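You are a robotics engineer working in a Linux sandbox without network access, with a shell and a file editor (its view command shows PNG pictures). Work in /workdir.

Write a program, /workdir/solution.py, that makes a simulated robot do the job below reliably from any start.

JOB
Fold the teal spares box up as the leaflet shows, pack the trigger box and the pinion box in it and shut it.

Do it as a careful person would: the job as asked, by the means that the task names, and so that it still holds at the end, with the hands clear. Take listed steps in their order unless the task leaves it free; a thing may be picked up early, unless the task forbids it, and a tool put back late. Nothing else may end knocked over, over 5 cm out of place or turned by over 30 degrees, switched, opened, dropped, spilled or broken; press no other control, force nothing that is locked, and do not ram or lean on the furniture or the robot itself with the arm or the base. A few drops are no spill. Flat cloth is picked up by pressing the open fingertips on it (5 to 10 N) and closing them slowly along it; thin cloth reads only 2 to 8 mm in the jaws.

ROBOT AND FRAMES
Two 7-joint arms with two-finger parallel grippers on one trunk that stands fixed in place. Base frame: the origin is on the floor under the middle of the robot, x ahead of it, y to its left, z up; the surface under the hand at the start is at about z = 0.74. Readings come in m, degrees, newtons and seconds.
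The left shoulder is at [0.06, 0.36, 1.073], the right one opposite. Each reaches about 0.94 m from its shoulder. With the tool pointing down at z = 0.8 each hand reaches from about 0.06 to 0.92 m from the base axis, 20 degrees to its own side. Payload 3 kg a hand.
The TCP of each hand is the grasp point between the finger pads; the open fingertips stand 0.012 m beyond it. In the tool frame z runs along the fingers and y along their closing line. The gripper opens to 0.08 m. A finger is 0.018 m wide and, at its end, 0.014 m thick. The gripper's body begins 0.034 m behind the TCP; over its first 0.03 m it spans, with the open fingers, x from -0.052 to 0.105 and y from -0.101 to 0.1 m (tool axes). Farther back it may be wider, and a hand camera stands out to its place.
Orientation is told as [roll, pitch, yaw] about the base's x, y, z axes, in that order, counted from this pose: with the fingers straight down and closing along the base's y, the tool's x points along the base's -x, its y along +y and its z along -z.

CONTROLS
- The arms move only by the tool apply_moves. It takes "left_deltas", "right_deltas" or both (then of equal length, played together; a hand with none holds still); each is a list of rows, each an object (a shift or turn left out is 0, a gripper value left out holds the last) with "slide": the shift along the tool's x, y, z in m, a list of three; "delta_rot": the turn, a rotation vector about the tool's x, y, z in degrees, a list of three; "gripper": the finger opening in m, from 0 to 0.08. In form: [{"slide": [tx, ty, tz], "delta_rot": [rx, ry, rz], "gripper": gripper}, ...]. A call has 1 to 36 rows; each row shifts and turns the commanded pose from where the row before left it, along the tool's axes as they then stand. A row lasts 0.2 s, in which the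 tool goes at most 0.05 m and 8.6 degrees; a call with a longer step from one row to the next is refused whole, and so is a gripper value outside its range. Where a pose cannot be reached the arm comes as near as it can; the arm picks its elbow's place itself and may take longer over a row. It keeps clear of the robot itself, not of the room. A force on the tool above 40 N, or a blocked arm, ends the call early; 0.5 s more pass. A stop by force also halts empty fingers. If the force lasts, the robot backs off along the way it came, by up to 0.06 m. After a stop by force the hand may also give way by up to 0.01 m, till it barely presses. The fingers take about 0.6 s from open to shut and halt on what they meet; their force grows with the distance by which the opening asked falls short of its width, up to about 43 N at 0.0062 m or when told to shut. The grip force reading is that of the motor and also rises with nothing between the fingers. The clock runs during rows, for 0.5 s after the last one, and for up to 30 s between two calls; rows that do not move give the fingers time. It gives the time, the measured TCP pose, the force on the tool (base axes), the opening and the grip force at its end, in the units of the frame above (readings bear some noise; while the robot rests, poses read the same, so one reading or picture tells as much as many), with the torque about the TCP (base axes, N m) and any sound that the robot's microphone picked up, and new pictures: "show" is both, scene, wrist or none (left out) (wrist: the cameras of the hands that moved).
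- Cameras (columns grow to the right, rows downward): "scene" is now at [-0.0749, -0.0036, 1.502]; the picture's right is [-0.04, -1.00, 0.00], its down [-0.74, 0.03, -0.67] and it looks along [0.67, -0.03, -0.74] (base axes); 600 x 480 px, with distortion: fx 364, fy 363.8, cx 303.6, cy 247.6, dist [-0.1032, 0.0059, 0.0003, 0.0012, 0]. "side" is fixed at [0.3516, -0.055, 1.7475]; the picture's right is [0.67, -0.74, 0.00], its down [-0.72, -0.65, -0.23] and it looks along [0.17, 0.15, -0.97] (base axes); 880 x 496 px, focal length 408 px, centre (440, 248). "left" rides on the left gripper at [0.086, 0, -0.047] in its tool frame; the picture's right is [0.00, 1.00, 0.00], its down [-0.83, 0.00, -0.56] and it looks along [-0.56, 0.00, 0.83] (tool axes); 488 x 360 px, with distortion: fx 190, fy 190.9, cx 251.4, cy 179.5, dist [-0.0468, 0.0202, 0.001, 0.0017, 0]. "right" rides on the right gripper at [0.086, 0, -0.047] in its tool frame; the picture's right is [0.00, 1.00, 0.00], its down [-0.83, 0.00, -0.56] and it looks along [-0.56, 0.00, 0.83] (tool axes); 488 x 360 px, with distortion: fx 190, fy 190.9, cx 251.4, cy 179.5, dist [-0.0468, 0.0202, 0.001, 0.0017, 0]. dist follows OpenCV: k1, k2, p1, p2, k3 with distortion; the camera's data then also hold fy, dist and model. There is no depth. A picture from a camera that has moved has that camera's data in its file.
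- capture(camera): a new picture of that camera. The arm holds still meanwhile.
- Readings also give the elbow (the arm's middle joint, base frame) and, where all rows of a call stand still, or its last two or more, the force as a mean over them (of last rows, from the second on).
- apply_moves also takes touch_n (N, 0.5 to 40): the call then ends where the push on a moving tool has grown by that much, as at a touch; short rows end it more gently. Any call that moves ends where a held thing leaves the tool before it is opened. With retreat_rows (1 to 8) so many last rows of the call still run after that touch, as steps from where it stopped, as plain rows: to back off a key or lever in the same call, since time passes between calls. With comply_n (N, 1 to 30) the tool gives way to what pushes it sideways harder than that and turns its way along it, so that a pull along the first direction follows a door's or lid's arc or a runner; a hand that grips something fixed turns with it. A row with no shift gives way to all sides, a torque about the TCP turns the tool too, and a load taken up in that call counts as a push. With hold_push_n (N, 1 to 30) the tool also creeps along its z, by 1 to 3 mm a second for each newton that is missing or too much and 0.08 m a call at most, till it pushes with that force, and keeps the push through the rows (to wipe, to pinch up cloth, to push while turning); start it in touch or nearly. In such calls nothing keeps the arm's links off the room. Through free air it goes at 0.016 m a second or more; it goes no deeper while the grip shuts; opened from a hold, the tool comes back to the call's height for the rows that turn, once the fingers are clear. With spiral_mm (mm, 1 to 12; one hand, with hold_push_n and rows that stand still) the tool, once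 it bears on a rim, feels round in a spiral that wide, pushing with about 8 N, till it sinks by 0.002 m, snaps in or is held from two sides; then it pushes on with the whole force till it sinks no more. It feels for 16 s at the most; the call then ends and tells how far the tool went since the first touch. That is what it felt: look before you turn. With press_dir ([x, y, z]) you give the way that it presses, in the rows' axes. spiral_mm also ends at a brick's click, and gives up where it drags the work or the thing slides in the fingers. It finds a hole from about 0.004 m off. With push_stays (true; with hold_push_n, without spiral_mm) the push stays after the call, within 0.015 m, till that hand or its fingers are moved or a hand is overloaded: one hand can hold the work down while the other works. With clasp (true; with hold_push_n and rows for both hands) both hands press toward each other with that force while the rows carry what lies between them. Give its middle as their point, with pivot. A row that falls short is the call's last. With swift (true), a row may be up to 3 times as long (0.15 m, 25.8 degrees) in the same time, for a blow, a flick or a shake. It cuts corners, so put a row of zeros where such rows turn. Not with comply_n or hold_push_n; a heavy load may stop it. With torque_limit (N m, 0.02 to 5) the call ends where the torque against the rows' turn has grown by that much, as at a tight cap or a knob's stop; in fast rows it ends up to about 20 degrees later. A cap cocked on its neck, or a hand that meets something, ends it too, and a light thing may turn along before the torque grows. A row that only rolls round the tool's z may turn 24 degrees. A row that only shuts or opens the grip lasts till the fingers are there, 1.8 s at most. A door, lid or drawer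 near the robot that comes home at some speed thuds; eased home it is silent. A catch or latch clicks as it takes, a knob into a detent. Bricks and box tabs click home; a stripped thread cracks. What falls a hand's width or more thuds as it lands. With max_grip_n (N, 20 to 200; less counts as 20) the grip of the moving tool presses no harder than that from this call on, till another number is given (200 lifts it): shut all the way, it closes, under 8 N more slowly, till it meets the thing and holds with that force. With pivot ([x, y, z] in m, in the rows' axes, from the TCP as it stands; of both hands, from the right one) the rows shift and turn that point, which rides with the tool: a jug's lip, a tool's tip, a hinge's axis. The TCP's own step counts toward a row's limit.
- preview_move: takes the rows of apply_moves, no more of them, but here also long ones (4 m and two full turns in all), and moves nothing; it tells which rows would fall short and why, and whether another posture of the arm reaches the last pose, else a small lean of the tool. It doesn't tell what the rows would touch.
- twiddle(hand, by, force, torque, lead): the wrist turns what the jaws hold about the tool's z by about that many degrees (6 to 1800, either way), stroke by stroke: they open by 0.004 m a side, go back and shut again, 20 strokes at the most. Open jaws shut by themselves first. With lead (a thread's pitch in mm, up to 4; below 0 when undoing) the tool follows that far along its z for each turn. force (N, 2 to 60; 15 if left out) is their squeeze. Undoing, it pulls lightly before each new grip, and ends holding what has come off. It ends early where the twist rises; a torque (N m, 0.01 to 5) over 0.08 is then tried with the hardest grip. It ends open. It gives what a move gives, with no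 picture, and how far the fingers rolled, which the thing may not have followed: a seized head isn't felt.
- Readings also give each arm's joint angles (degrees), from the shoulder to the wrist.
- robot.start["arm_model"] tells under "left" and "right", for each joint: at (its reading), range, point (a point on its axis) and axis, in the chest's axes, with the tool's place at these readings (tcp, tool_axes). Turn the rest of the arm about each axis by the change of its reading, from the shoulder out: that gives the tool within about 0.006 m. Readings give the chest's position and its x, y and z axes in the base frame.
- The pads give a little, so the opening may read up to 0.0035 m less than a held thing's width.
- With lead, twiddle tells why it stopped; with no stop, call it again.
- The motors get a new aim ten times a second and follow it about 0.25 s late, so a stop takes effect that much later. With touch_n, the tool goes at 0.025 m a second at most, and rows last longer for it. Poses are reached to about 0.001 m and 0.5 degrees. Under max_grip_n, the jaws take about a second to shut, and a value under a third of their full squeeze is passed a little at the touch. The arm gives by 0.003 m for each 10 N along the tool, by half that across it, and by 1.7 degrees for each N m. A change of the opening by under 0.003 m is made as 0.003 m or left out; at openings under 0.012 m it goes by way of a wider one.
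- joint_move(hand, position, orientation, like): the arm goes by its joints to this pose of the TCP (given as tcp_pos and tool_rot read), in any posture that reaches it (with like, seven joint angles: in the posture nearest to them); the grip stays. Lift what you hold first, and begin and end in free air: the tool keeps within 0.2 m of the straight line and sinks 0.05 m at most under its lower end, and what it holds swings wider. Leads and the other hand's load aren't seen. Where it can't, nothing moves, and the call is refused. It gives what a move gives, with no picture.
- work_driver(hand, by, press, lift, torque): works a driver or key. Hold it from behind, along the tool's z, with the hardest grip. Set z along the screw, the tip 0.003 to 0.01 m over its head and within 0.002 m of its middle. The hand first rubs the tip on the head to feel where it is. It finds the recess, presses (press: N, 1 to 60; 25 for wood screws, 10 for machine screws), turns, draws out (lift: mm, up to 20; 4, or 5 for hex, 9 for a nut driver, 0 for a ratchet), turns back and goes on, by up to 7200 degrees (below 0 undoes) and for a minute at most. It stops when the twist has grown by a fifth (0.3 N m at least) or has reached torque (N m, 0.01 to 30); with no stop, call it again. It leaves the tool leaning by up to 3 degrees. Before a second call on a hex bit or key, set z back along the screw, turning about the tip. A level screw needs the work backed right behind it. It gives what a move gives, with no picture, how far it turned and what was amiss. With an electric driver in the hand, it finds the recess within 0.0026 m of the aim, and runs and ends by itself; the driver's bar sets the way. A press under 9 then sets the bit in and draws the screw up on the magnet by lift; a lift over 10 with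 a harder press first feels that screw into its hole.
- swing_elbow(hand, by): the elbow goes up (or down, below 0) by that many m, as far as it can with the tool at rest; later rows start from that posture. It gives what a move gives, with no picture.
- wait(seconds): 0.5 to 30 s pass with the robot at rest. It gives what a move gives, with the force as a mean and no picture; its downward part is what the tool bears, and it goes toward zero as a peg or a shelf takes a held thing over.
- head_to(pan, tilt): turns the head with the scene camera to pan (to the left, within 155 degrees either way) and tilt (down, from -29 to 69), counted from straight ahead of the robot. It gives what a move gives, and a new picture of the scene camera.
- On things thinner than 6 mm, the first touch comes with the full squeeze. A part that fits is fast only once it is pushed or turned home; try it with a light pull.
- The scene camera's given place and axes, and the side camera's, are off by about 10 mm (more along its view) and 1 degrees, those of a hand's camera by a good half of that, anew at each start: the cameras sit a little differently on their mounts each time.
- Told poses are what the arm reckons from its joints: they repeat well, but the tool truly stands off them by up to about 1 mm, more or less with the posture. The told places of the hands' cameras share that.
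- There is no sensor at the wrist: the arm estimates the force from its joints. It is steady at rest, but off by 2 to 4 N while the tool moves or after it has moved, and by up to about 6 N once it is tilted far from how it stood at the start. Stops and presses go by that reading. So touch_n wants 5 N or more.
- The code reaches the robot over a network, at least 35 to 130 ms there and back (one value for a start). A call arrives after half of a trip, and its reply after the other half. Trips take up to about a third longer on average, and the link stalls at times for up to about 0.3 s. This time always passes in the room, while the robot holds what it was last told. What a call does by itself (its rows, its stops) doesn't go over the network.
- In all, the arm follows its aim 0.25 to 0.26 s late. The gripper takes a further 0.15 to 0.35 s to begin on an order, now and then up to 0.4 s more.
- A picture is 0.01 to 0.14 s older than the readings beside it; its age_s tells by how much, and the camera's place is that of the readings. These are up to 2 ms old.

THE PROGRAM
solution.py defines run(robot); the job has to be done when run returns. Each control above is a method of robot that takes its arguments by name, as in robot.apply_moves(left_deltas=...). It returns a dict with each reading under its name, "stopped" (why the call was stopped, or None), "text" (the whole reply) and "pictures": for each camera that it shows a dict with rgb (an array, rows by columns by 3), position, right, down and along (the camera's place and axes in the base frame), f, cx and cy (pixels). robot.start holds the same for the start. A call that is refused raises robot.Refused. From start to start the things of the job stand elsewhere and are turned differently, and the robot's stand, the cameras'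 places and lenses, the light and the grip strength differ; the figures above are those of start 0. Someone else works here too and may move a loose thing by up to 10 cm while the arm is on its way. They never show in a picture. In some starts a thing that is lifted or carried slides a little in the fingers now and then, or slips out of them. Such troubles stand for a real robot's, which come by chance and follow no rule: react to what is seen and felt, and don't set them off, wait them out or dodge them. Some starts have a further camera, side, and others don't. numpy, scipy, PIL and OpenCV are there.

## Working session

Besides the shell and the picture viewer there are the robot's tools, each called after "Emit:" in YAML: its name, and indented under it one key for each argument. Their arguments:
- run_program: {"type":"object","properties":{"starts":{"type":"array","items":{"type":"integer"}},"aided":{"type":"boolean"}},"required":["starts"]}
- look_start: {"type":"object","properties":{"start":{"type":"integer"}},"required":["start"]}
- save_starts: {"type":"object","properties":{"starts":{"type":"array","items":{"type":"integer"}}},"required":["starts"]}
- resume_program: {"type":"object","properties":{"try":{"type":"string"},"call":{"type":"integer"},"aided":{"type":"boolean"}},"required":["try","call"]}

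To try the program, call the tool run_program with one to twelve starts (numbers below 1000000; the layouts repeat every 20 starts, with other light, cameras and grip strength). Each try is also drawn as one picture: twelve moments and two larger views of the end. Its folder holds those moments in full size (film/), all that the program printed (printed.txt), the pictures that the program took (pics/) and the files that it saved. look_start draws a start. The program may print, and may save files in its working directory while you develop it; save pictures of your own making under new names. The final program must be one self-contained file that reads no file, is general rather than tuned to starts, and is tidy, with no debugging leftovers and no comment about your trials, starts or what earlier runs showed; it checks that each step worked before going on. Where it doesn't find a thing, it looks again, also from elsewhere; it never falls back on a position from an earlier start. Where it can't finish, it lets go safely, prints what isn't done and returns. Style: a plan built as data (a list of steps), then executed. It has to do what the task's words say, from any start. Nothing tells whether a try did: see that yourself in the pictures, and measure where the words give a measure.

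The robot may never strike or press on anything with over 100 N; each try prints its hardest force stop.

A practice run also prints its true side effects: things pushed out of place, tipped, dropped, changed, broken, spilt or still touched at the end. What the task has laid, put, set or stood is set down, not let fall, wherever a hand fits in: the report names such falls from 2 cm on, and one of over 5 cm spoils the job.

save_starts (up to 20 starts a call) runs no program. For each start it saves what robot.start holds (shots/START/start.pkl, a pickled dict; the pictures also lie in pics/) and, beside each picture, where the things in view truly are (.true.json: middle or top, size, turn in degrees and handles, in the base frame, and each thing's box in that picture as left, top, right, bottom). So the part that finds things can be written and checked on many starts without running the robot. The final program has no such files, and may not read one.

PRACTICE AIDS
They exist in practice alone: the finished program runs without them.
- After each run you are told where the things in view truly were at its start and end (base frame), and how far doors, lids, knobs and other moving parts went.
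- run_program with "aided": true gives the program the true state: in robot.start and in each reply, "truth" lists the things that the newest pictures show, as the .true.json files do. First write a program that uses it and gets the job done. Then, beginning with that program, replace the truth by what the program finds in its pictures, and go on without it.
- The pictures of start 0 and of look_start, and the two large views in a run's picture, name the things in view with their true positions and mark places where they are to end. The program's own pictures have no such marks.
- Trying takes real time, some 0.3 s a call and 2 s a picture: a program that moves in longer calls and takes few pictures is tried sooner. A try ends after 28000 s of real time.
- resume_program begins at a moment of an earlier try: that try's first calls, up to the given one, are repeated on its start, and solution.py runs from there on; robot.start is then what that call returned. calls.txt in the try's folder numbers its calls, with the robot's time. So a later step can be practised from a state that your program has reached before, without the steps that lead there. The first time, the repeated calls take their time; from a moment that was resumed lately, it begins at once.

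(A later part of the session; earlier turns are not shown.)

```bash
cd /workdir && cat src/d_eyes.py
```

```text
# ---------------------------------------------------------------- seeing

TEAL = 0.2    # least (green - red) / (green + red) of the card
CELL = 4      # of the top view
GRID = np.stack(np.meshgrid(np.arange(100, 1050, CELL), np.arange(-650, 850, CELL), [0], indexing='ij'), -1)[:, :, 0]
MOUNT_SPREAD = {'scene': (12, 12, 20, 1, 1, 1), LEFT: (6, 6, 9, 0.7, 0.7, 0.7), RIGHT: (6, 6, 9, 0.7, 0.7, 0.7)}

BENCH_FACE = 4    # cells of the top view that the bench's front face takes up
HANDIEST = vec(510, 80, 8)
WAYS = np.array([cos(np.arange(0, 360, 15)), sin(np.arange(0, 360, 15))])
MISFIT = 1.25          # beyond which a patch is not the item
TIPPED_DOUBT = 0.15    # added to the misfit of a pose that is not flat

Edges = namedtuple('Edges', 'panel flat pixel normal outer')


def sample(image, pixels):
    pixels = np.asarray(pixels, np.float32)
    return cv2.remap(image, pixels[..., 0], pixels[..., 1], cv2.INTER_LINEAR)


def tealness(rgb):
    return (rgb[..., 1] - rgb[..., 0]) / (rgb[..., 1] + rgb[..., 0] + 12)


def disc(radius):
    return cv2.getStructuringElement(cv2.MORPH_ELLIPSE, (2 * radius + 1, 2 * radius + 1))


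class View:
    """A picture with its camera. Points are in the base frame, in mm, with z counted from the bench."""

    def __init__(self, camera, picture, bench, mounts):
        self.camera, self.mounts = camera, mounts
        self.rgb = np.asarray(picture['rgb'], np.float32)
        self.teal = cv2.GaussianBlur(tealness(self.rgb), (0, 0), 0.6)
        self.told_at = vec(*picture['position']) * 1000 - Z * bench
        self.told_axes = np.array([picture['right'], picture['down'], picture['along']], float).T
        self.focal = vec(picture['f'], picture.get('fy', picture['f']))
        self.centre = vec(picture['cx'], picture['cy'])
        self.distortion = picture.get('dist', (0, 0, 0, 0, 0))

    @property
    def at(self):
        return self.told_at + self.told_axes @ self.mounts[self.camera][:3]

    @property
    def axes(self):
        return self.told_axes @ turn(self.mounts[self.camera][3:])

    def project(self, points):
        seen = (points - self.at) @ self.axes
        x, y = np.moveaxis(np.clip(seen[..., :2] / np.maximum(seen[..., 2:], 1), -1.7, 1.7), -1, 0)
        k1, k2, p1, p2, k3 = self.distortion
        square = x * x + y * y
        gain = 1 + square * (k1 + square * (k2 + square * k3))
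        bent = [x * gain + 2 * p1 * x * y + p2 * (square + 2 * x * x),
                y * gain + 2 * p2 * x * y + p1 * (square + 2 * y * y)]
        return np.stack(bent, axis=-1) * self.focal + self.centre

    def point_at_height(self, pixel, z):
        ray = cv2.undistortPoints(((pixel - self.centre) / self.focal)[None, None], np.eye(3), vec(*self.distortion))
        ray = self.axes @ vec(*ray[0, 0], 1)
        return self.at + ray * (z - self.at[2]) / min(ray[2], -1e-3)

    def patches(self, kind):
        """The pixels of the bench or of an item, by their colour against the wood's nearby, which undoes any cast."""
        red, green, blue = np.moveaxis(np.log(cv2.GaussianBlur(self.rgb, (0, 0), 0.7) + 3), -1, 0)
        colour = np.stack([red - green, blue - green, green], axis=-1)
        brown = (red - green > 0.1) & (green - blue > 0.2) & (green > 3.7)
        if brown.sum() < 200:
            return np.zeros(brown.shape, np.uint8)
        colour -= np.median(colour[brown], axis=0)
        lit = colour[..., 2] > -0.95
        weight = (lit & (np.linalg.norm(colour[..., :2], axis=-1) < 0.2)).astype(np.float32)[..., None]
        colour -= cv2.blur(colour * weight, (61, 61)) / (cv2.blur(weight, (61, 61))[..., None] + 0.03)
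        redder, bluer, lighter = np.moveaxis(colour, -1, 0)
        odd = np.hypot(redder, bluer) > 0.14
        if kind == 'trigger box':
            return cv2.morphologyEx((redder > 0.25).astype(np.uint8), cv2.MORPH_CLOSE, disc(2))
        grey = (redder > -0.65) & (odd & (redder < 0) & (bluer > 0.05) | (lighter < -0.85) & (redder < 0.15))
        return cv2.morphologyEx((lit & ~odd if kind == 'wood' else grey).astype(np.uint8), cv2.MORPH_OPEN, disc(2))

    def outline(self, points):
        return (self.project(points) @ WAYS).max(axis=0)

    def outlines(self, name):
        """The solid patches of an item's colour, each told by how far it reaches along the WAYS."""
        contours = cv2.findContours(self.patches(name), cv2.RETR_EXTERNAL, cv2.CHAIN_APPROX_NONE)[0]
        return [(contour[:, 0] @ WAYS).max(axis=0) + 1 for contour in contours
                if cv2.contourArea(contour) > max(0.5 * cv2.contourArea(cv2.convexHull(contour)), 60)]

    def scale(self, point):
        """The size of a pixel at a point."""
        return (point - self.at) @ self.axes[:, 2] / self.focal[0]

    def shadow(self, points):
        """Where points lie in the top view, as (column, row)."""
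        on_bench = self.at + (points - self.at) * (self.at[2] / (self.at[2] - points[:, 2:]))
        return (on_bench - GRID[0, 0])[:, 1::-1] / CELL

    def hidden(self, points, owners, frames):
        """Which points have another panel between them and the camera, and which have one on their ray at all."""
        behind, covered = np.zeros((2, len(points)), bool)
        eye = self.at
        for index, (name, part) in enumerate(PANELS.items()):
            rot, shift = frames[name]
            start, rays = (eye - shift) @ rot, (points - eye) @ rot
            share = (CARD / 2 - start[2]) / (rays[:, 2] + 1e-9)
            hit = within(start + rays * share[:, None], part.outline) & (share > 0) & (owners != index)
            behind |= hit & (share < 1)
            covered |= hit
        return behind, covered

    def edges(self, frames, names=PANELS):
        """The edges of the panels' visible faces that should show against the bench or by their brown flutes."""
        parts = []
        for name in names:
            (rot, shift), (points, normals, cut) = frames[name], EDGES[name]
            flat = points + Z * CARD / 2 * np.sign((self.at - shift) @ rot[:, 2] - CARD / 2)
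            parts.append((np.full(len(flat), list(PANELS).index(name)), flat, flat @ rot.T + shift, normals @ rot.T,
                          np.cross(Z, normals) @ rot.T, cut))
        owners, flat, points, out, along, cut = map(np.concatenate, zip(*parts))
        pixel = self.project(points)
        normal = (self.project(points + along) - pixel)[:, ::-1] * (1, -1)
        normal /= np.linalg.norm(normal, axis=1, keepdims=True) + 1e-9
        normal *= np.sign(((self.project(points + out) - pixel) * normal).sum(axis=1, keepdims=True))
        behind, _ = self.hidden(points, owners, frames)
        _, covered = self.hidden(points + 5 * out, owners, frames)
        flutes = cut & (((self.at - points) * out).sum(axis=1) > 0.3 * np.linalg.norm(self.at - points, axis=1))
        framed = ((pixel > 6) & (pixel < vec(*self.teal.shape[::-1]) - 7)).all(axis=1)
        keep = framed & ~behind & (flutes | ~covered)
        return Edges(owners[keep], flat[keep], pixel[keep], normal[keep], ~covered[keep])

    def steps(self, edges, reach):
        """How sharply the teal ends at each of several offsets across each edge point."""
        offsets = np.arange(-reach - 1, reach + 1.1, 0.5)
        pixels = edges.pixel[:, None] + offsets[:, None] * edges.normal[:, None]
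        along = edges.normal[:, None, ::-1] * (1.5, -1.5)
        lines = [sample(self.teal, pixels + along * side) for side in (-1, 0, 1)]
        drop = np.min([line[:, :-4] - line[:, 4:] for line in lines], axis=0)
        return offsets[2:-2], drop * (lines[1][:, :-4] > TEAL * 0.6)

    def support(self, edges, reach):
        """For each edge point, from 0 to 1, how well the picture shows an edge there."""
        if not len(edges.pixel):
            return np.zeros(0)
        return np.clip((self.steps(edges, reach)[1].max(axis=1) - 0.03) / 0.1, 0, 1)

    def match(self, edges, reach):
        """The edge points that the picture shows within reach (pixels), moved to where it shows them."""
        if not len(edges.pixel):
            return edges
        offsets, drop = self.steps(edges, reach + 0.5)
        best = 1 + np.argmax((drop * (1 - 0.5 * (offsets / reach) ** 2))[:, 1:-1], axis=1)
        before, peak, after = (drop[np.arange(len(best)), best + k] for k in (-1, 0, 1))
        offset = offsets[best] + 0.25 * np.clip((after - before) / np.maximum(2 * peak - before - after, 1e-6), -2, 2)
        moved = edges._replace(pixel=edges.pixel + offset[:, None] * edges.normal)
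        return Edges(*(field[peak > 0.08] for field in moved))


def fit_item(size, pitch, at, views, outlines):
    """Fits a cuboid that rests near a point, flat or tipped by about `pitch`; returns its misfit and the item."""
    def item(values):
        return Item(values[:3], size, values[3] if pitch else 0, values[4])

    def misses(values):
        points = corners(item(values))
        seen = [(view.outline(points) - outline) * view.scale(at) for view, outline in zip(views, outlines)]
        return np.r_[np.arcsinh(np.concatenate(seen) / 2), 4 * np.arcsinh((points[:, 2].min() - CARD / 2) / 2),
                     (values[3] - pitch) / 30]

    fit = min((least_squares(misses, [at[0], at[1], yaw, pitch, at[2]], x_scale=(1, 1, 3, 3, 1), ftol=1e-3, max_nfev=25)
               for yaw in (0, 45, 90, 135)), key=lambda fit: fit.cost)
    return np.sqrt(np.mean(fit.fun ** 2)) + TIPPED_DOUBT * bool(pitch), item(fit.x)


class Eyes:
    """Keeps track of the box and its creases by fitting their edges to the pictures, and finds the items."""

    def __init__(self, robot):
        self.robot = robot
        self.bench = 740.0
        self.mounts = {camera: np.zeros(6) for camera in MOUNT_SPREAD}
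        self.box = None
        self.angles = dict.fromkeys(PANELS, 0.0)
        self.fallen = set()    # items that may no longer lie flat

    def view(self, camera):
        return View(camera, self.robot.capture(camera=camera)['pictures'][camera], self.bench, self.mounts)

    def agreement(self, views):
        """The share of the box's outline that the pictures confirm, in the better half of them."""
        frames = panel_frames(self.box, self.angles)
        shares = []
        for view in views:
            edges = view.edges(frames)
            shares.append(view.support(edges, 1)[edges.outer].sum() / max(edges.outer.sum(), 40))
        return np.median(shares)

    def fit(self, views, reaches, creases=(), cameras=(), names=PANELS):
        """Adjusts the box's spot, and these creases and cameras' mounts, till the edges lie on the pictures'."""
        expected = np.r_[self.box, [self.angles[name] for name in creases], np.zeros(6 * len(cameras))]
        spread = np.r_[200, 200, 40, [6] * len(creases), [s for camera in cameras for s in MOUNT_SPREAD[camera]]]
        values = np.r_[expected[:3 + len(creases)], [v for camera in cameras for v in self.mounts[camera]]]

        def apply(values):
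            self.box = values[:3].copy()
            self.angles.update(zip(creases, values[3:]))
            self.mounts.update(zip(cameras, values[3 + len(creases):].reshape(-1, 6).copy()))
            return panel_frames(self.box, self.angles)

        def misses(values):
            frames = apply(values)
            rots, shifts = (np.array([frames[name][k] for name in PANELS]) for k in (0, 1))
            return np.concatenate([
                ((view.project(np.einsum('nij,nj->ni', rots[e.panel], e.flat) + shifts[e.panel]) - e.pixel)
                 * e.normal).sum(axis=1) for view, e in zip(views, found)])

        for reach in reaches:
            frames = apply(values)
            found = [view.match(view.edges(frames, names), reach) for view in views]
            for tolerance in (reach, reach / 2, reach / 4):
                miss = misses(values)
                slopes = np.transpose([(misses(values + nudge) - miss) / 0.01 for nudge in np.eye(len(values)) * 0.01])
                weighted = slopes.T / (1 + (miss / max(tolerance, 0.5)) ** 2)
                values = values - np.linalg.solve(weighted @ slopes + np.diag(spread ** -2.0),
                                                  weighted @ miss + (values - expected) / spread ** 2)
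        apply(values)

    def search_box(self):
        """Finds the box anywhere on the bench by its teal outline in the head's picture."""
        view = self.view('scene')
        teal = np.pad(np.sign(sample(view.teal, view.project(GRID)) - TEAL), 100, constant_values=-1)
        guess = vec(500, 100, 0) if self.box is None else self.box
        middle = view.shadow(vec(guess[0], guess[1], 0)[None])[0] - 100
        best = (0, None)
        for yaw in guess[2] + (np.arange(-180, 180, 3) if self.box is None else np.arange(-42, 43, 3)):
            frames = panel_frames((guess[0], guess[1], yaw), self.angles)
            shape = np.zeros((201, 201), np.float32)
            for name, part in PANELS.items():
                outline = view.shadow(part.outline @ frames[name][0].T + frames[name][1]) - middle
                cv2.fillConvexPoly(shape, np.round(outline).astype(np.int32), 1)
            _, score, _, (column, row) = cv2.minMaxLoc(cv2.matchTemplate(teal, shape / shape.sum(), cv2.TM_CCORR))
            if score > best[0]:
                best = score, vec(*GRID[row, column, :2], yaw)
        if best[0] < 0.4:
            return False
        self.box = best[1]
        self.fit([view], (8, 5, 3, 2))
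        return True

    def calibrate(self, views):
        box = self.box
        if {view.camera for view in views} == set(self.mounts):
            for camera in self.mounts:
                self.fit([view for view in views if view.camera == camera], (20, 12, 8, 5, 3), cameras=[camera])
                self.box = box
            self.fit(views, (20, 6, 3, 2, 2), cameras=list(self.mounts))
            if min(self.agreement([view]) for view in views) > 0.45:
                return True
        self.box = box
        self.mounts.update({camera: np.zeros(6) for camera in self.mounts})
        return False

    def choose(self, views, guesses, names):
        """Of several guesses (spot, angles), keeps the one whose panels the pictures support best."""
        def support(guess):
            frames = panel_frames(*guess)
            return sum((view.support(view.edges(frames, names), 2) - 0.25).sum() for view in views)

        self.box, angles = max(guesses, key=support)
        self.angles.update(angles)

    def scan(self, views, creases):
        """Tries these creases together over their whole range."""
        trials = [{}] + [dict(zip(creases, angles)) for angles in product(range(-30, 125, 4), repeat=len(creases))]
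        self.choose(views, [(self.box, {**self.angles, **trial}) for trial in trials], carried_by(creases))

    def follow_box(self, creases=(), lost=False):
        """Measures where the box stands and how far these creases are bent; tells whether the result fits."""
        views = [self.view(camera) for camera in self.mounts]
        settled = [name for name in PANELS if name not in carried_by(creases)]
        before = self.box, dict(self.angles)
        if lost:
            shifts = product(range(-108, 109, 6), range(-108, 109, 6), [0])
            self.choose(views, [(self.box + shift, before[1]) for shift in shifts], settled)
        self.fit(views, (12, 8, 5, 3), names=settled if lost else PANELS)
        if lost and 'lid' in creases:
            self.scan(views, ['back wall', 'lid'])
        for name in creases:
            self.scan(views, [name])
        bent = [name for name in PANELS if self.angles[name] > 1 and name not in ('wall top', 'inner wall')]
        self.fit(views, (5, 3, 2, 2), sorted({*creases, *bent}))
        if self.agreement(views) > 0.55:
            return True
        self.box = before[0]
        self.angles.update(before[1])
        return False

    def find_item(self, name, views=None):
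        """The item as its shape best fits patches of its colour in these views, or else in one from the head."""
        views = views or [self.view('scene')]
        outlines = [view.outlines(name) for view in views]
        length, width, height = size = ITEMS[name]
        poses = [(size, 0), *product((size, (width, length, height)), (-45, 45, 90) if name in self.fallen else ())]
        fits = []
        for outline in outlines[0] if all(outlines) else ():
            at = views[0].point_at_height(2 * WAYS @ outline / len(outline), 22)
            nearest = [min(found, key=lambda other: np.abs(other - view.outline(at[None])).sum())
                       for view, found in zip(views, outlines)]
            breadth = 2 * outline.mean() * views[0].scale(at)
            if 200 < at[0] < 900 and abs(at[1]) < 550 and 0.8 < breadth / np.mean(size) < 2.6:
                fits += [fit_item(*pose, at, views, nearest) for pose in poses]
        misfit, item = min(fits, key=lambda fit: fit[0], default=(np.inf, None))
        if misfit > MISFIT:
            return None
        if abs(item.pitch) > 75:    # it has fallen over the front wall, so its top faces away from that
            _, y, yaw = relative(item.spot, self.box)
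            return item._replace(pitch=np.copysign(90, (y + TRAY[1]) * sin(yaw)))
        return item

    def clearance(self, ignored):
        """For each cell of the top view, how far the bench is bare round it, but for the box and these items."""
        items = [self.find_item(name) for name in ignored]
        view = self.view('scene')
        wood = sample(view.patches('wood'), view.project(GRID))
        outlines = cv2.findContours(wood, cv2.RETR_EXTERNAL, cv2.CHAIN_APPROX_SIMPLE)[0]
        outline = np.concatenate([outline for outline in outlines if cv2.contourArea(outline) > 1000])
        bench = cv2.fillConvexPoly(np.zeros_like(wood), cv2.convexHull(outline), 1)
        bench[BENCH_FACE:] &= bench[:-BENCH_FACE].copy()
        frames = panel_frames(self.box, self.angles)
        loose = np.zeros_like(wood)
        for points in ([part.outline @ frames[name][0].T + frames[name][1] for name, part in PANELS.items()]
                        + [corners(item) for item in items if item]):
            cv2.fillConvexPoly(loose, cv2.convexHull(np.round(view.shadow(points)).astype(np.int32)), 1)
        bare = bench & cv2.morphologyEx(wood | cv2.dilate(loose, disc(4)), cv2.MORPH_CLOSE, disc(2))
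        return CELL * (cv2.distanceTransform(bare, cv2.DIST_L2, 5) - cv2.distanceTransform(1 - bare, cv2.DIST_L2, 5))

    def choose_work_place(self):
        """The spot nearest to the handiest one where the blank and the fingers round it have bare bench."""
        clearance = self.clearance(ITEMS).astype(np.float32)
        rim = ([(-168, y, 0) for y in range(-130, 241, 20)] + [(188, y, 0) for y in range(-140, 281, 20)]
               + [(x, y, 0) for x in range(-120, 121, 20) for y in (-205, 345)])
        places = np.array([(x, y) for x in range(400, 640, 4) for y in range(20, 160, 10)], float)
        best = (np.inf, None)
        for yaw in range(-20, 26):
            points = placed(rim, (0, 0, yaw))[:, :2] + places[:, None]
            lack = np.maximum(6 - sample(clearance, (points - GRID[0, 0, :2])[..., ::-1] / CELL), 0)
            cost = (lack ** 2).mean(axis=1) + (((places - HANDIEST[:2]) / (40, 25)) ** 2).sum(axis=1)
            cost += ((yaw - HANDIEST[2]) / 10) ** 2
            if cost.min() < best[0]:
                best = cost.min(), vec(*places[cost.argmin()], yaw)
        return best[1]

    def choose_parking(self, name, item, work_place):
        """A spot near the item that is out of the blank's way and leaves room for the fingers."""
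        clearance = self.clearance([name])
        spots = GRID.reshape(-1, 3)
        ahead = np.max([((spots - vec(x, y, 0)) @ turn(Z, yaw))[:, 1] for x, y, yaw in (work_place, self.box)], axis=0)
        cost = (np.linalg.norm(spots[:, :2] - item.spot[:2], axis=1) + 10 * np.maximum(65 - clearance.ravel(), 0)
                + 10 * np.maximum(ahead + 275, 0) + 10 * np.maximum(np.abs(spots[:, 0] - 550) - 170, 0))
        return vec(*spots[cost.argmin(), :2], work_place[2])
```

```bash
cd /workdir && cat src/e_job.py | head -420
```

```text
# ---------------------------------------------------------------- the work

GRIP_HEIGHT = 7    # of the fingertips over an item's bottom, which keeps the palm above the walls
OVER_WALL = WALL_HEIGHT + 17


def corner_at(at, lean, side=Y):
    """Pose of a hand that leans to one side and has the other corner of its fingertips at a point."""
    return Pose(vec(*at) + HALF_FINGER * (side * cos(lean) - Z * sin(lean)), tool(side, lean))


def under_lid(wall, lid, length, lean):
    """The lid's end rests on the fingers' side, a little above their tips."""
    pose = corner_at(on_chain((wall, lid), length), lean)
    return pose._replace(at=pose.at + 19 * pose.rot[:, 2])


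def behind_lid(wall, lid, reach, lean):
    return corner_at(on_chain((wall, lid), reach), lean)


def behind_wall(wall, reach, lean):
    return corner_at(on_chain((wall,), reach), lean)


def finger_on_lid(wall, lid, reach, lean=55):
    """The open jaws stand along y, and the front finger's outer corner is on the lid."""
    return Pose(on_chain((wall, lid), reach) + (40 + THICK_FINGER) * vec(0, cos(lean), -sin(lean)), tool(-X, lean, Y))


def astride(wall, lid):
    """The front finger is on the lid while the rear one backs the back wall."""
    back = on_chain((wall,), 35)
    reach = min(np.arange(40, 120, 0.1),
                key=lambda r: abs(np.linalg.norm(on_chain((wall, lid), r) - back) - 80 - THICK_FINGER))
    _, dy, dz = on_chain((wall, lid), reach) - back
    return finger_on_lid(wall, lid, reach, np.degrees(np.arctan2(dz, -dy)))


def on_flap(lid, flap, reach, proud=0):
    return corner_at(on_chain((87, lid, flap), reach, proud), 35, -Y)


class Job:
    def __init__(self, robot):
        self.robot, self.arms, self.eyes = robot, Arms(robot), Eyes(robot)
        self.angles = self.eyes.angles
        self.work_place = None
        self.carrying = False
        self.contents = {}

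    # ---- looking

    def stand_aside(self):
        """Takes both hands out of the head's view of the bench."""
        arms = self.arms
        frame, arms.frame = arms.frame, vec(0, 0, 0)
        arms.play({LEFT: [Pose((450, 430, 280), gap=80)], RIGHT: [Pose((420, -430, 280), gap=80)]})
        arms.frame = frame

    def survey(self):
        self.stand_aside()
        for pan, tilt in ((5, 54), (25, 50), (-20, 50)):
            self.robot.head_to(pan=pan, tilt=tilt)
            if self.eyes.search_box():
                self.arms.frame = self.eyes.box
                return
        raise Trouble('the spares box is not to be seen')

    def feel_bench(self):
        arms = self.arms
        arms.travel(RIGHT, (0, -35, 200), tool(-Y))
        arms.go(RIGHT, Pose((0, -35, 30)))
        arms.bench += arms.touch(RIGHT, (0, -35, -20), step=1.5)[2] - CARD
        self.eyes.bench = arms.bench
        arms.rise(RIGHT, 200)

    def calibrate(self):
        """Views the flat blank from several sides, which tells how the cameras sit on their mounts."""
        self.survey()
        views = []
        for hand, stations in ((RIGHT, ((0, -50, -Y), (0, -200, -Y), (10, -150, -X), (10, -40, -X))),
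                               (LEFT, ((40, 220, Y), (20, 100, Y), (80, 200, -X), (60, 50, -X)))):
            for x, y, camera in stations:
                with suppress(self.robot.Refused):    # a station out of reach is left out
                    self.arms.travel(hand, (x, y, 190), tool(camera))
                    views.append(self.eyes.view(hand))
            self.stand_aside()
        if not self.eyes.calibrate(views + [self.eyes.view('scene')]):
            raise Trouble('the views of the blank do not agree')
        self.arms.frame = self.eyes.box

    def inspect(self, left, right, creases):
        """Looks at the box from both sides and from the head; stations are (y, z)."""
        for attempt in range(3):
            if attempt == 2:
                self.survey()
            self.arms.frame = self.eyes.box
            self.arms.travel(RIGHT, (0, *right), tool(-Y))
            self.arms.travel(LEFT, (0, *left), tool(Y))
            if self.eyes.follow_box(creases, lost=attempt > 0):
                self.arms.frame = self.eyes.box
                return
        raise Trouble('the box does not look as it should')

    # ---- making room

    def make_room(self):
        """Sets aside what lies in the way and draws the box to where both hands can get round it."""
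        for name in ITEMS:
            self.stand_aside()
            if self.work_place is None:
                self.work_place = self.eyes.choose_work_place()
            item = self.eyes.find_item(name)
            if item and in_the_way(item, self.work_place, self.eyes.box):
                self.set_aside(name, item, lift=12)
        self.arms.frame = self.eyes.box
        x, y, yaw = relative(self.work_place, self.eyes.box)
        if np.hypot(x, y) > 8 or abs(yaw) > 2:
            self.slide_blank(vec(x, y, np.clip(yaw, -45, 45)))

    def room_made(self):
        x, y, yaw = relative(self.work_place, self.eyes.box)
        items = [self.eyes.find_item(name) for name in ITEMS]
        return (np.hypot(x, y) < 15 and abs(yaw) < 3
                and not any(item and in_the_way(item, self.work_place) for item in items))

    def slide_blank(self, to):
        """Leads the flat blank over the bench between the fingertips of both hands, which stand at its ends."""
        arms, floors = self.arms, {}
        ends = {LEFT: Pose(vec(20, 316 + THICK_FINGER, 0), tool(-X, 25, X), 0),
                RIGHT: Pose(vec(0, -177.5 - HALF_FINGER, 0), tool(-Y), 80)}

        def at_end(hand, clear, z, share=0):
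            at, rot, gap = ends[hand]
            return Pose(placed(at + Y * clear * np.sign(at[1]) + Z * z, to * share), turn(Z, to[2] * share) @ rot, gap)

        for hand in HANDS:
            arms.travel(hand, *at_end(hand, 12, 150)[:2])
        arms.play({hand: [at_end(hand, 12, 12)] for hand in HANDS})
        for hand in HANDS:
            floors[hand] = arms.touch(hand, at_end(hand, 12, -5).at, force=5, step=1)[2] + 1
        arms.play({hand: [at_end(hand, clear, floors[hand]) for clear in (12, -1.3)] for hand in HANDS}, step=4)
        shares = np.linspace(0, 1, 2 + int((np.hypot(*to[:2]) + 6 * abs(to[2])) / 12))
        arms.play({hand: [at_end(hand, -1.3, floors[hand], share) for share in shares] for hand in HANDS})
        self.eyes.box = vec(*placed((to[0], to[1], 0), arms.frame)[:2], arms.frame[2] + to[2])
        arms.play({hand: [at_end(hand, 8, z, 1) for z in (floors[hand], 170)] for hand in HANDS})
        arms.go(LEFT, Pose(gap=80))

    # ---- folding

    def prise(self, hand, hinge, out, length, rot, gap, preload=8, angle=32):
        """Presses on a flat panel's cut edge and lifts it by friction, so that it stays off the bench."""
        arms, holder = self.arms, LEFT if hand == RIGHT else RIGHT

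        def at(reach, z):
            return hinge + out * reach + Z * z

        arms.go(hand, Pose(at(length + 14, 30), rot, gap), Pose(at(length + 14, 6)))
        floor = arms.touch(hand, at(length + 14, -5), force=5, step=1)[2]
        edge = arms.touch(hand, at(length + 14, floor + 1), at(length, floor + 1))
        arms.shift_frame(out * ((edge - hinge) @ out - HALF_FINGER - length))
        stroke = [at(HALF_FINGER - preload + length * cos(a), floor + 0.3 + length * sin(a))
                  for a in (0, *np.linspace(0, angle, 7))]
        held_at = arms.pose(holder).at
        arms.go(hand, Pose(at(length + HALF_FINGER + 1, floor + 0.3)), *map(Pose, stroke))
        arms.go(hand, Pose(at(length + HALF_FINGER + 5, length * sin(angle))))
        # Where the card has slid, it has taken the holding hand along.
        arms.shift_frame(out * ((arms.pose(holder).at - held_at) @ out))
        return floor

    def crease(self, hand, name, along, rot, gap, angle, lean=28):
        """Bends a panel of the flat blank up and over to an angle, holds it there and lets it spring back."""
        arms, out, length = self.arms, PANELS[name].out, PANELS[name].length
        hinge = PANELS[name].hinge + along

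        def finger(reach, z, tilt=0):
            leaning = turn(np.cross(Z, out), tilt)
            return Pose(hinge + out * reach + Z * z + leaning @ out * HALF_FINGER, leaning @ rot, gap)

        start = min(self.angles[name], 65)
        if start < 20:
            self.prise(hand, hinge, out, length, rot, gap, angle=32 if length > 40 else 36)
            start = np.degrees(np.arcsin(7.3 / length))
        else:
            arms.go(hand, finger(length + 5, 55))
        low = max(length * sin(start) - 7, 1.2)
        overlap = length * sin(start) - low
        path = [finger(length + 5, low + 0.3)]
        for a in np.linspace(start, 70, 9):
            tilt = max(0, a - 25) * 0.36
            path.append(finger(length * cos(a) + 1.5 * sin(a) - 3 - overlap * sin(tilt),
                               0.3 + length * sin(a) - overlap * cos(tilt), tilt))
        for a in np.linspace(85, angle, 7):
            reach = length - HALF_FINGER
            path.append(finger(reach * cos(a) + 1.5 * sin(a), 1.5 + reach * sin(a) - 1.5 * cos(a),
                               min(lean, 16 + (a - 70) * 0.3)))
        self.angles[name] = 0.57 * angle
        arms.go(hand, *path, step=15)
        arms.wait(8)
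        arms.go(hand, *path[-2:-7:-1], finger(length * 0.8, length - 5, 14), finger(length + 10, length + 40, 10),
                step=25)

    def fold_far(self, name, y, gap, angle, hold):
        """The left hand folds a panel on the far side toward the robot; the right one holds."""
        arms, hold = self.arms, vec(*hold)
        left, right = (60, 200 + y / 2, 200), (-60, -150 + y / 2, 200)
        arms.travel(LEFT, left, tool(-X))
        arms.travel(RIGHT, right, tool(-X, 20))
        arms.play({LEFT: [Pose((155, y, 150), gap=gap)], RIGHT: [Pose((-60, hold[1], 150), gap=80)]})
        arms.go(RIGHT, Pose((hold[0], hold[1], 60)))
        arms.hold(RIGHT, hold, 28, vec(-0.2, 0, -1))
        self.crease(LEFT, name, Y * y, tool(-X), gap, angle)
        arms.rise(RIGHT)
        arms.play({LEFT: [Pose(left, tool(-X), 80)], RIGHT: [Pose((-100, -100 + y / 2, 170))]})

    def fold_near(self, name, y, gap, angle, hold, lean, swing):
        """The right hand folds a panel on the near side away from the robot; the left one holds."""
        arms, hold = self.arms, vec(*hold)
        left, right = (60, 200 + y * 0.7, 200), (-150, -60 + y / 2, 150)
        arms.travel(LEFT, left, tool(X, lean), swing)
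        arms.travel(RIGHT, right, tool(-X))
        arms.go(LEFT, Pose((hold[0], hold[1], 110), gap=80), Pose((hold[0], hold[1], 60)))
        arms.hold(LEFT, hold, 28, vec(-0.1, 0, -1))
        arms.go(RIGHT, Pose((-170, y - 40, 80), gap=gap))
        self.crease(RIGHT, name, Y * y, tool(-X), gap, angle)
        arms.go(RIGHT, Pose(right, gap=80))
        arms.rise(LEFT)
        arms.go(LEFT, Pose(left))

    def fold_flap(self, angle):
        arms = self.arms
        arms.travel(LEFT, (0, 380, 200), tool(Y))
        arms.travel(RIGHT, (0, 0, 200), tool(-Y, 15))
        arms.go(RIGHT, Pose((0, 172, 100), tool(-Y, 12), 80))
        arms.hold(RIGHT, vec(0, 172, 5), 28, vec(0, -0.1, -1))
        self.crease(LEFT, 'flap', Y * 0, tool(Y), 80, angle, lean=22)
        arms.rise(RIGHT)
        arms.play({LEFT: [Pose((0, 380, 200))], RIGHT: [Pose((0, 0, 200))]})

    def fold_ears(self, end, reach, hold):
        """Swings the two ears at the front or back end inward with the outside of a finger."""
        arms, sign = self.arms, 1 if end == 'back' else -1
        hand, holder = (LEFT, RIGHT) if end == 'back' else (RIGHT, LEFT)
        arms.play({holder: [Pose((0, hold, 100), gap=80)], hand: [Pose((0, 150 * sign, 100), gap=50)]})
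        arms.hold(holder, vec(0, hold, CARD), 20)
        for name, side in ((f'far {end} ear', 1), (f'near {end} ear', -1)):
            def finger(a, clear=0, z=None):
                along, face = vec(-side * sin(a), sign * cos(a), 0), vec(side * cos(a), sign * sin(a), 0)
                offset = abs(face[0]) * THICK_FINGER / 2 + abs(face[1]) * HALF_FINGER + CARD / 2 + clear
                # The finger rises on its way, which keeps the ear's lower corner off the card under it.
                height = 7 + 11 * sin(max(a, 0)) if z is None else z
                return Pose(vec(side * 60.5, sign * 78, height) + reach * along + offset * face)

            if self.angles[name] >= EAR_FOLDED[0]:
                continue
            self.angles[name] = 84
            arms.go(hand, finger(-28, 8, 70), finger(-28, 8, 60), finger(-28, 8), *map(finger, np.linspace(-28, 20, 5)))
            arms.go(hand, *map(finger, np.linspace(32, 90, 6)))
            arms.go(hand, *map(finger, np.linspace(100, 132, 4)))
            arms.wait(7)
            arms.go(hand, *[finger(a, 0, z) for a, z in ((119, 14), (106, 12), (93, 10), (80, 8))],
                    finger(76, 10, 7), STILL, finger(76, 10, 62))
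        arms.rise(holder)
        arms.go(hand, Pose((0, 170 * sign, 150), gap=80))

    def raise_front_wall(self):
        arms = self.arms
        arms.play({LEFT: [Pose((0, 35, 100), gap=80)], RIGHT: [Pose((0, -192, 120), gap=80)]})
        arms.hold(LEFT, vec(0, 35, CARD), 28)
        floor = 0
        if self.angles['front wall'] < 20:
            floor = self.prise(RIGHT, vec(0, -126.6, 0), -Y, 51, tool(-Y), 80, preload=7, angle=40)

        def finger(reach, z, lean=22, overlap=0):
            pose = corner_at((0, -81.5 - reach, z + floor), lean, -Y)
            return pose._replace(at=pose.at + overlap * pose.rot[:, 2])

        self.angles.update({'front wall': 51, 'wall top': 3, 'inner wall': 12})
        arms.go(RIGHT, finger(102, 1.2, 0), step=15)
        for sweep in ((8, 12, 16, 20, 25), (30, 35, 40), (47, 54, 60)):
            arms.go(RIGHT, *[finger(91 * cos(a), 91 * sin(a), min(22, a - 8), 11) for a in sweep], step=15)
        arms.go(RIGHT, finger(26, 59), finger(14, 56), step=15)
        arms.go(RIGHT, finger(3, 55), finger(-1, 55), step=15)
        arms.wait(5)
        arms.go(RIGHT, finger(30, 50), finger(70, 50), finger(90, 130))
        arms.rise(LEFT)

    def roll_inner_wall(self):
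        """One finger backs the front wall while the other rolls the inner wall over it, down to its slots."""
        arms, clicks = self.arms, self.arms.clicks

        def jaws(slope, reach, gap=None, lean=25, wall=89):
            top = np.clip(slope - 24, slope * 0.45, 97)
            hinge = vec(0, -81.5 - 44.9 * cos(wall) + 6.6 * sin(top), 46.4 + 6.6 * cos(top))
            face, closing = vec(0, -cos(slope), sin(slope)), vec(0, cos(lean), sin(lean))
            contact = (hinge + reach * vec(0, sin(slope), cos(slope))
                       + (CARD / 2 + max(0, -THICK_FINGER * closing @ face)) * face)
            gap = gap or (contact[1] + 84.5) / cos(lean)
            return Pose(contact - closing * gap / 2, tool(-X, lean, -Y), gap)

        def steadily(*poses):
            for pose in poses:
                while arms.go(RIGHT, pose, STILL, step=5) == 'slip':
                    pass

        if self.angles['inner wall'] < 40:
            arms.go(LEFT, Pose((0, 60, 100), gap=80))
            arms.hold(LEFT, vec(0, 60, CARD), 28)
            arms.go(RIGHT, Pose((0, -190, 130), tool(-X, 25, -Y), 40), Pose((0, -178, 60)))
            arms.go(RIGHT, Pose((0, -134, 70)), jaws(22, 26, 40, wall=82), step=20)
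            arms.go(RIGHT, jaws(35, 25, 40), jaws(45, 25, 40), step=8)
            arms.go(RIGHT, jaws(60, 26, 44), jaws(68, 40, 52), jaws(72, 37, 52, wall=88), step=8)
            arms.go(RIGHT, jaws(88, 37, wall=88), step=8)
            arms.take_as_aim(LEFT)
            arms.go(LEFT, Pose((0, 60, 20)), Pose((0, 64, 62), tool(Y, 8)), Pose((0, 108, 66), tool(Y)))
            arms.hold(LEFT, vec(0, 108, CARD), 24)
        else:
            arms.go(LEFT, Pose((0, 108, 100), gap=80))
            arms.hold(LEFT, vec(0, 108, CARD), 24)
            arms.go(RIGHT, Pose((0, -110, 130), tool(-X, 30, -Y), 80), Pose((0, -110, 42)))
            arms.go(RIGHT, Pose((0, -53, 42)), step=8)
        self.angles.update({'wall top': 56, 'inner wall': 58})
        steadily(jaws(105, 37, lean=16), jaws(120, 38, lean=8), jaws(135, 39, lean=2), jaws(150, 41, lean=0))
        try:
            steadily(*[Pose((0, -83.5 + max(gap, 9) / 2, z), gap=gap) for gap, z in ((26, 7.5), (18, 6.5), (0, 6.5))])
            for force in (12, 18, 24):
                if arms.gap(RIGHT) > 9.7:
                    arms.push(RIGHT, force, -Y, rows=8)
            steadily(Pose((0, -78.5, 6.5)))
            arms.push(RIGHT, 22, rows=6)
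            # Leaning sideways brings the palm down on the wall's top, which sends the tabs into their slots.
            for leans in np.split(np.arange(1, 17), 4):
                if arms.clicks < clicks + 2:
                    arms.go(RIGHT, *[Pose(rot=tool(-X, lean, X)) for lean in leans], hold_push_n=22)
            self.angles.update({'front wall': 89, 'wall top': 90, 'inner wall': 90})
        finally:
            arms.go(RIGHT, Pose((0, -78, 20), gap=30), STILL, Pose((0, -62, 24), gap=80), STILL)
        arms.rise(RIGHT, 150)
        arms.rise(LEFT, 150)

    def seat_tabs(self):
        arms = self.arms
        arms.go(RIGHT, Pose((0, -78, 100), gap=80), Pose((0, -78, 62)))
        arms.touch(RIGHT, (0, -78, 40))
        for force in (10, 20, 27):
            arms.push(RIGHT, force, rows=8)
        self.angles.update({'wall top': 90, 'inner wall': 90})
        arms.rise(RIGHT, 150)

    def hold_base(self, force):
        self.arms.go(RIGHT, Pose((0, -35, 90), tool(-Y), 80))
        self.arms.hold(RIGHT, vec(0, -35, CARD), force)

    def hold_front_wall(self, lean):
        self.arms.go(RIGHT, Pose((0, -80, 110), tool(-Y, lean), 80))
        self.arms.hold(RIGHT, vec(0, -80, 52), 20)

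    def leave_back_wall(self, reach):
        arms = self.arms
        arms.go(LEFT, behind_wall(70, reach, 28), behind_wall(50, reach, 28), Pose((0, 300, 45)),
                Pose((0, 330, 200), tool(Y)), Pose((0, 330, 270)))
        arms.rise(RIGHT, 55)
        arms.go(RIGHT, Pose((0, -90, 110)))

    def raise_back_wall(self):
        """Curls the lid up to get at the back wall, then lifts that by its upper crease."""
        arms, length, slope = self.arms, 189, self.angles['back wall'] + self.angles['lid']
        arms.go(LEFT, Pose((0, 350, 150), gap=80))
        self.hold_base(28)
        if slope < 7:
            self.prise(LEFT, vec(0, 127, 0), Y, length, tool(Y), 80, preload=5, angle=42)
        self.angles.update({'back wall': 45, 'lid': 43})
        arms.go(LEFT, Pose((0, 341, 90), tool(Y, 25)), Pose((0, 341, 7)), Pose((0, 314, 7)))
        arms.go(LEFT, under_lid(3, 14, length, 25), under_lid(6, 22, length, 32), under_lid(9, 28, length, 45),
                behind_lid(10, 32, 168, 55), behind_lid(12, 45, 160, 55), behind_lid(12, 60, 150, 55),
                behind_lid(10, 75, 135, 52), step=20)
        # The hand leans as far as its camera allows, so that the lid stays steep and the fingertips bite on it.
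        arms.go(LEFT, behind_lid(8, 80, 85, 48), behind_lid(8, 82, 40, 36), corner_at((0, 134, 20), 28),
                corner_at((0, 134, 9.5), 25), step=15)
        arms.go(LEFT, corner_at((0, 126, 9.5), 25), corner_at((0, 122, 10), 25), corner_at((0, 120.5, 13.5), 27), step=2)
        arms.go(LEFT, behind_wall(26, 40, 29), behind_wall(36, 40, 31), step=2)
        for sweep in (((48, 30), (60, 28)), ((72, 28), (84, 28), (92, 28))):
            arms.go(LEFT, *[behind_wall(a, 40, lean) for a, lean in sweep], step=5)
        arms.wait(2)
        self.leave_back_wall(40)

    def lay_lid_back(self):
        """Lays the lid on the bench, where its wings and flap can be creased against a hold."""
        arms = self.arms
        self.hold_front_wall(30)
        arms.go(LEFT, Pose((0, 60, 270), gap=80), Pose((0, 60, 190)))
        self.angles.update({'back wall': 2, 'lid': 7})
        arms.go(LEFT, *[Pose((0, 105 + 150 * cos(a), 36 + 150 * sin(a))) for a in range(90, 0, -15)], step=30)
        arms.go(LEFT, Pose((0, 240, 45)), Pose((0, 180, 45)))
        arms.go(LEFT, Pose((0, 180, 14)), step=10)
        arms.hold(LEFT, vec(0, 180, CARD), 15)
        arms.wait(8)
        arms.rise(LEFT)
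        arms.rise(RIGHT)

    def stand_lid_up(self):
        arms, length = self.arms, 153
        arms.go(LEFT, Pose((0, 340, 150), gap=80))
        self.hold_base(25)
        arms.go(LEFT, Pose((0, 325, 90), tool(Y, 25)), Pose((0, 320, 7)), Pose((0, 278, 7)))
        self.angles.update({'back wall': 45, 'lid': 23})
        arms.go(LEFT, under_lid(6, 12, length, 25), under_lid(12, 17, length, 32), under_lid(18, 20, length, 45),
                behind_lid(24, 24, 132, 55), step=20)
        arms.go(LEFT, behind_lid(30, 32, 124, 55), behind_lid(35, 40, 114, 55), behind_lid(40, 45, 99, 52),
                behind_lid(45, 42, 60, 45), step=20)
        arms.go(LEFT, corner_at((0, 132, 60), 34), corner_at((0, 132, 20), 26), behind_wall(40, 35, 26), step=15)
        arms.go(LEFT, *[behind_wall(a, 35, 28) for a in (60, 75, 92)], step=10)
        arms.wait(6)
        self.leave_back_wall(35)

    def shut(self):
        """Brings the lid down and tucks its flap in; the flap's spring against the inner wall keeps it shut."""
        arms = self.arms
        wall, lid, flap = min(self.angles['back wall'], 58), min(self.angles['lid'], 52), self.angles['flap']
```

```bash
cd /workdir && cat src/e_job.py | tail -n +421; cat src/f_plan.py
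```

```text
        arms.travel(LEFT, (0, 330, 200), tool(-X, 30, Y))
        self.hold_front_wall(40)
        self.angles.update({'back wall': 88, 'lid': 92, 'flap': 87})
        arms.go(LEFT, Pose((0, 260, 120), tool(-X, 55, Y), 80), finger_on_lid(wall - 3, lid + 3, 135),
                finger_on_lid(wall + 3, max(lid + 3, 36), 125), step=20)
        for pose in (finger_on_lid(58, max(lid, 42), 100), finger_on_lid(70, 48, 88), astride(80, 52), astride(87, 52)):
            arms.go(LEFT, pose, step=15)
        arms.take_as_aim(RIGHT)
        arms.go(RIGHT, Pose((0, -85, 56)), corner_at((0, -125, 80), 35, -Y))
        arms.go(RIGHT, corner_at((0, -125, 80), 35, -Y))
        arms.go(LEFT, astride(87, 62), astride(87, 73), step=15)
        arms.go(RIGHT, on_flap(73, flap, 22, 12), on_flap(73, flap, 22), step=10)
        arms.go(RIGHT, *[on_flap(73, a, 22) for a in np.linspace(flap, 108, 5)[1:]], step=5)
        for lid, flap, reach in ((77, 104, 21), (82, 100, 18)):
            arms.play({LEFT: [astride(87, lid)], RIGHT: [on_flap(lid, flap, reach)]}, step=3)
        arms.go(RIGHT, corner_at((0, -85, 64), 35, -Y), corner_at((0, -150, 90), 35, -Y), step=15)
        arms.go(LEFT, astride(88, 87), astride(88, 90), step=5)
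        at = arms.pose(LEFT).at
        arms.go(LEFT, Pose(at + vec(0, 3, 10)), Pose(at + vec(0, 6, 100)), Pose((0, 200, 170)))

    def press_lid(self):
        """Fingertips that lie on both the lid and the front wall bring the lid level and no deeper."""
        arms = self.arms
        arms.go(RIGHT, Pose((0, -72, 100), gap=80), Pose((0, -72, 70)))
        arms.touch(RIGHT, (0, -72, 40))
        for force in (12, 20, 26):
            arms.push(RIGHT, force, rows=8)
        arms.rise(RIGHT, 150)

    # ---- carrying the part boxes

    def examine(self, name, x, y):
        """Looks down at a place on the bench from two sides and finds the item there."""
        arms, eyes = self.arms, self.eyes
        arms.frame = vec(x, y, eyes.box[2])
        arms.travel(RIGHT, (0, 0, 140), tool(-Y))
        first = eyes.view(RIGHT)
        arms.go(RIGHT, Pose(rot=tool(-X), gap=80))
        return eyes.find_item(name, [eyes.view(RIGHT), first])

    def locate(self, name):
        """Looks for an item from the head, then with the hands out of the way, then from above with a hand."""
        for station in (None, 'aside', (0, -250), (-50, -420), (120, -250), (0, -60)):
            if station == 'aside':
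                self.stand_aside()
            if isinstance(station, tuple):
                item = self.examine(name, *placed((*station, 0), self.eyes.box)[:2])
            else:
                item = self.eyes.find_item(name)
            item = item and self.examine(name, *item.spot[:2])
            if item:
                return item
        raise Trouble(f'the {name} is not to be seen')

    def carry(self, name, item, spot, lift, floor=0):
        """Takes an item across its width and sets it down at a spot; one that is tipped is turned back on the way."""
        arms, width = self.arms, item.size[1]
        arms.frame = vec(*item.spot[:2], 45 + wrap(item.spot[2] - 45, 180))
        swing = np.clip(item.pitch / 2, -25, 25) * cos(arms.frame[2] - item.spot[2])
        taking, giving = tool(-X, swing, X), tool(-X, -swing, X)
        grip = vec(0, 0, item.z if item.pitch else GRIP_HEIGHT)

        def bring(*poses, step):
            while arms.go(RIGHT, *poses, step=step) == 'slip' and arms.gap(RIGHT) > width - 7:
                arms.wait(1)
                poses = poses[-1:]
            if abs(arms.gap(RIGHT) + 1.5 - width) > 5:
                self.carrying = arms.gap(RIGHT) > width
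                raise Trouble(f'the {name} is not in the jaws')

        arms.travel(RIGHT, grip - 130 * taking[:, 2], taking)
        arms.go(RIGHT, Pose(grip - 48 * taking[:, 2], gap=width + 22))
        if arms.go(RIGHT, Pose(grip), touch_n=7, step=4):
            raise Trouble(f'the fingers met something on their way down to the {name}')
        self.carrying = True
        bring(Pose(gap=0), STILL, step=15)
        self.eyes.fallen.add(name)
        bring(Pose(grip + Z * lift), step=15)
        arms.frame = spot
        x, _, z = arms.pose(RIGHT).at
        bring(Pose((np.clip(x, -170, 0), 0, z), giving), step=20)
        bring(Pose((0, 0, z)), step=20)
        bring(Pose(grip + Z * min(lift, floor + 15)), step=10)
        arms.touch(RIGHT, (0, 0, floor + 1.5), force=5, step=1.5)
        arms.go(RIGHT, Pose(gap=width + 8), STILL)
        self.carrying = False
        if not item.pitch:
            self.eyes.fallen.remove(name)
        arms.rise(RIGHT, 150)

    def set_aside(self, name, item, lift):
        self.stand_aside()
        spot = self.eyes.choose_parking(name, item, self.work_place)
        self.carry(name, self.locate(name), spot, lift)

    def pack(self, name, wanted):
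        item = self.locate(name)
        if item.pitch:
            self.set_aside(name, item, OVER_WALL)
            item = self.locate(name)
        if item.pitch:
            raise Trouble(f'the {name} does not lie flat')
        box, at = self.eyes.box, place_in_tray(item.size, wanted, self.contents.values())
        self.carry(name, item, vec(*placed((*at, 0), box)[:2], box[2] + 90), OVER_WALL, CARD)

    def packed(self, name, wanted):
        """Whether the item lies flat in the tray and leaves room for what is still to come."""
        box = self.eyes.box
        item = self.examine(name, *placed((0, -10, 0), box)[:2])
        if item is None or item.pitch or np.any(np.abs(corners(item, box))[:, :2] > TRAY + 6):
            return False
        contents = {**self.contents, name: item._replace(spot=relative(item.spot, box))}
        if all(place_in_tray(ITEMS[other], wanted, contents.values()) for other in ITEMS.keys() - contents):
            self.contents = contents
        return name in self.contents

    def let_go(self):
        """Sets down what the right hand may carry and takes both hands up and apart."""
        arms = self.arms
        for hand in HANDS:
            arms.take_as_aim(hand)
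        if self.carrying:
            with suppress(Trouble):
                x, y, _ = arms.pose(RIGHT).at
                arms.go(RIGHT, Pose((x, y, GRIP_HEIGHT - 3)), touch_n=5, step=3)
            with suppress(Trouble):
                arms.go(RIGHT, Pose(gap=arms.gap(RIGHT) + 10), STILL)
            self.carrying = False
        for hand in HANDS * 2:
            with suppress(Trouble):
                arms.rise(hand, 170)
        with suppress(Trouble):
            self.stand_aside()


# ---------------------------------------------------------------- the plan

# A step is done when its creases stand within their ranges, or when its check, given the same arguments, holds.
Step = namedtuple('Step', 'name act args view creases check', defaults=((), None, {}, None))

# Where the left and the right hand look from after a step, as (y, z).
AT_TRAY = (200, 170), (-130, 170)
AT_LID = (330, 170), (0, 170)
LID_UP = (330, 270), (-130, 170)

WALL_FOLDED = (83, 100)
EAR_FOLDED = (72, 100)
ANY = (-180, 180)

PLAN = [
    Step('find the blank', Job.survey),
    Step('feel the height of the bench', Job.feel_bench),
    Step('calibrate the cameras', Job.calibrate),
    Step('make room', Job.make_room, (), AT_TRAY, check=Job.room_made),
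    Step('fold the far side', Job.fold_far, ('far side', 0, 80, 158, (-35, 0, 6)), AT_TRAY, {'far side': WALL_FOLDED}),
    Step('fold the near side', Job.fold_near, ('near side', -15, 80, 158, (35, 25, 4), -2, 62), AT_TRAY,
         {'near side': WALL_FOLDED}),
    Step('fold the front ears', Job.fold_ears, ('front', 40, 62), AT_TRAY,
         {'far front ear': EAR_FOLDED, 'near front ear': EAR_FOLDED}),
    Step('fold the back ears', Job.fold_ears, ('back', 36, -55), AT_TRAY,
         {'far back ear': EAR_FOLDED, 'near back ear': EAR_FOLDED}),
    Step('raise the front wall', Job.raise_front_wall, (), AT_TRAY, {'front wall': (35, 90)}),
    Step('roll the inner wall over', Job.roll_inner_wall, (), AT_TRAY, {'front wall': (80, 100)}),
    Step('seat its tabs', Job.seat_tabs, (), AT_TRAY, {'front wall': (85, 95)}),
    Step('raise the back wall', Job.raise_back_wall, (), LID_UP, {'back wall': (30, 90), 'lid': (20, 70)}),
    Step('lay the lid back', Job.lay_lid_back, (), AT_LID, {'back wall': (-5, 8), 'lid': (-5, 14)}),
    Step('fold the far wing', Job.fold_far, ('far wing', 218, 40, 162, (-35, 205, 8)), AT_LID,
         {'far wing': WALL_FOLDED}),
    Step('fold the near wing', Job.fold_near, ('near wing', 188, 0, 162, (44, 240, 6), 4, 70), AT_LID,
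         {'near wing': WALL_FOLDED}),
    Step('fold the flap', Job.fold_flap, (116,), AT_LID, {'flap': (50, 78)}),
    Step('stand the lid up', Job.stand_lid_up, (), LID_UP, {'back wall': (30, 70), 'lid': (10, 60)}),
    Step('pack the trigger box', Job.pack, ('trigger box', (33, 20)), LID_UP, check=Job.packed),
    Step('pack the pinion box', Job.pack, ('pinion box', (-33, -30)), LID_UP, check=Job.packed),
    Step('shut the lid', Job.shut, (), LID_UP, {'back wall': (78, 97), 'lid': (75, 100), 'flap': ANY}),
    Step('press the lid level', Job.press_lid, (), LID_UP, {'back wall': (83, 95), 'lid': (85, 97)}),
]


def carry_out(job, step, attempts=5):
    for remaining in reversed(range(attempts)):
        failure = None
        try:
            step.act(job, *step.args)
        except (Trouble, job.robot.Refused) as trouble:
            failure = trouble
            print(f'{step.name}: {trouble}')
            job.let_go()
        if step.view:
            job.inspect(*step.view, list(step.creases))
        if step.creases:
            done = all(low <= job.angles[name] <= high for name, (low, high) in step.creases.items())
        elif step.check:
            done = not (failure and remaining) and step.check(job, *step.args)
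        else:
            done = not failure
        if done:
            return
    raise Trouble(failure or 'the result does not look right')


def run(robot):
    job = Job(robot)
    for index, step in enumerate(PLAN):
        try:
            carry_out(job, step)
        except (Trouble, robot.Refused) as trouble:
            print(f'Could not {step.name}: {trouble}')
            print('Not done:', ', '.join(left.name for left in PLAN[index:]))
            job.let_go()
            return
    job.stand_aside()
    print('The spares box is folded, packed and shut.')
```

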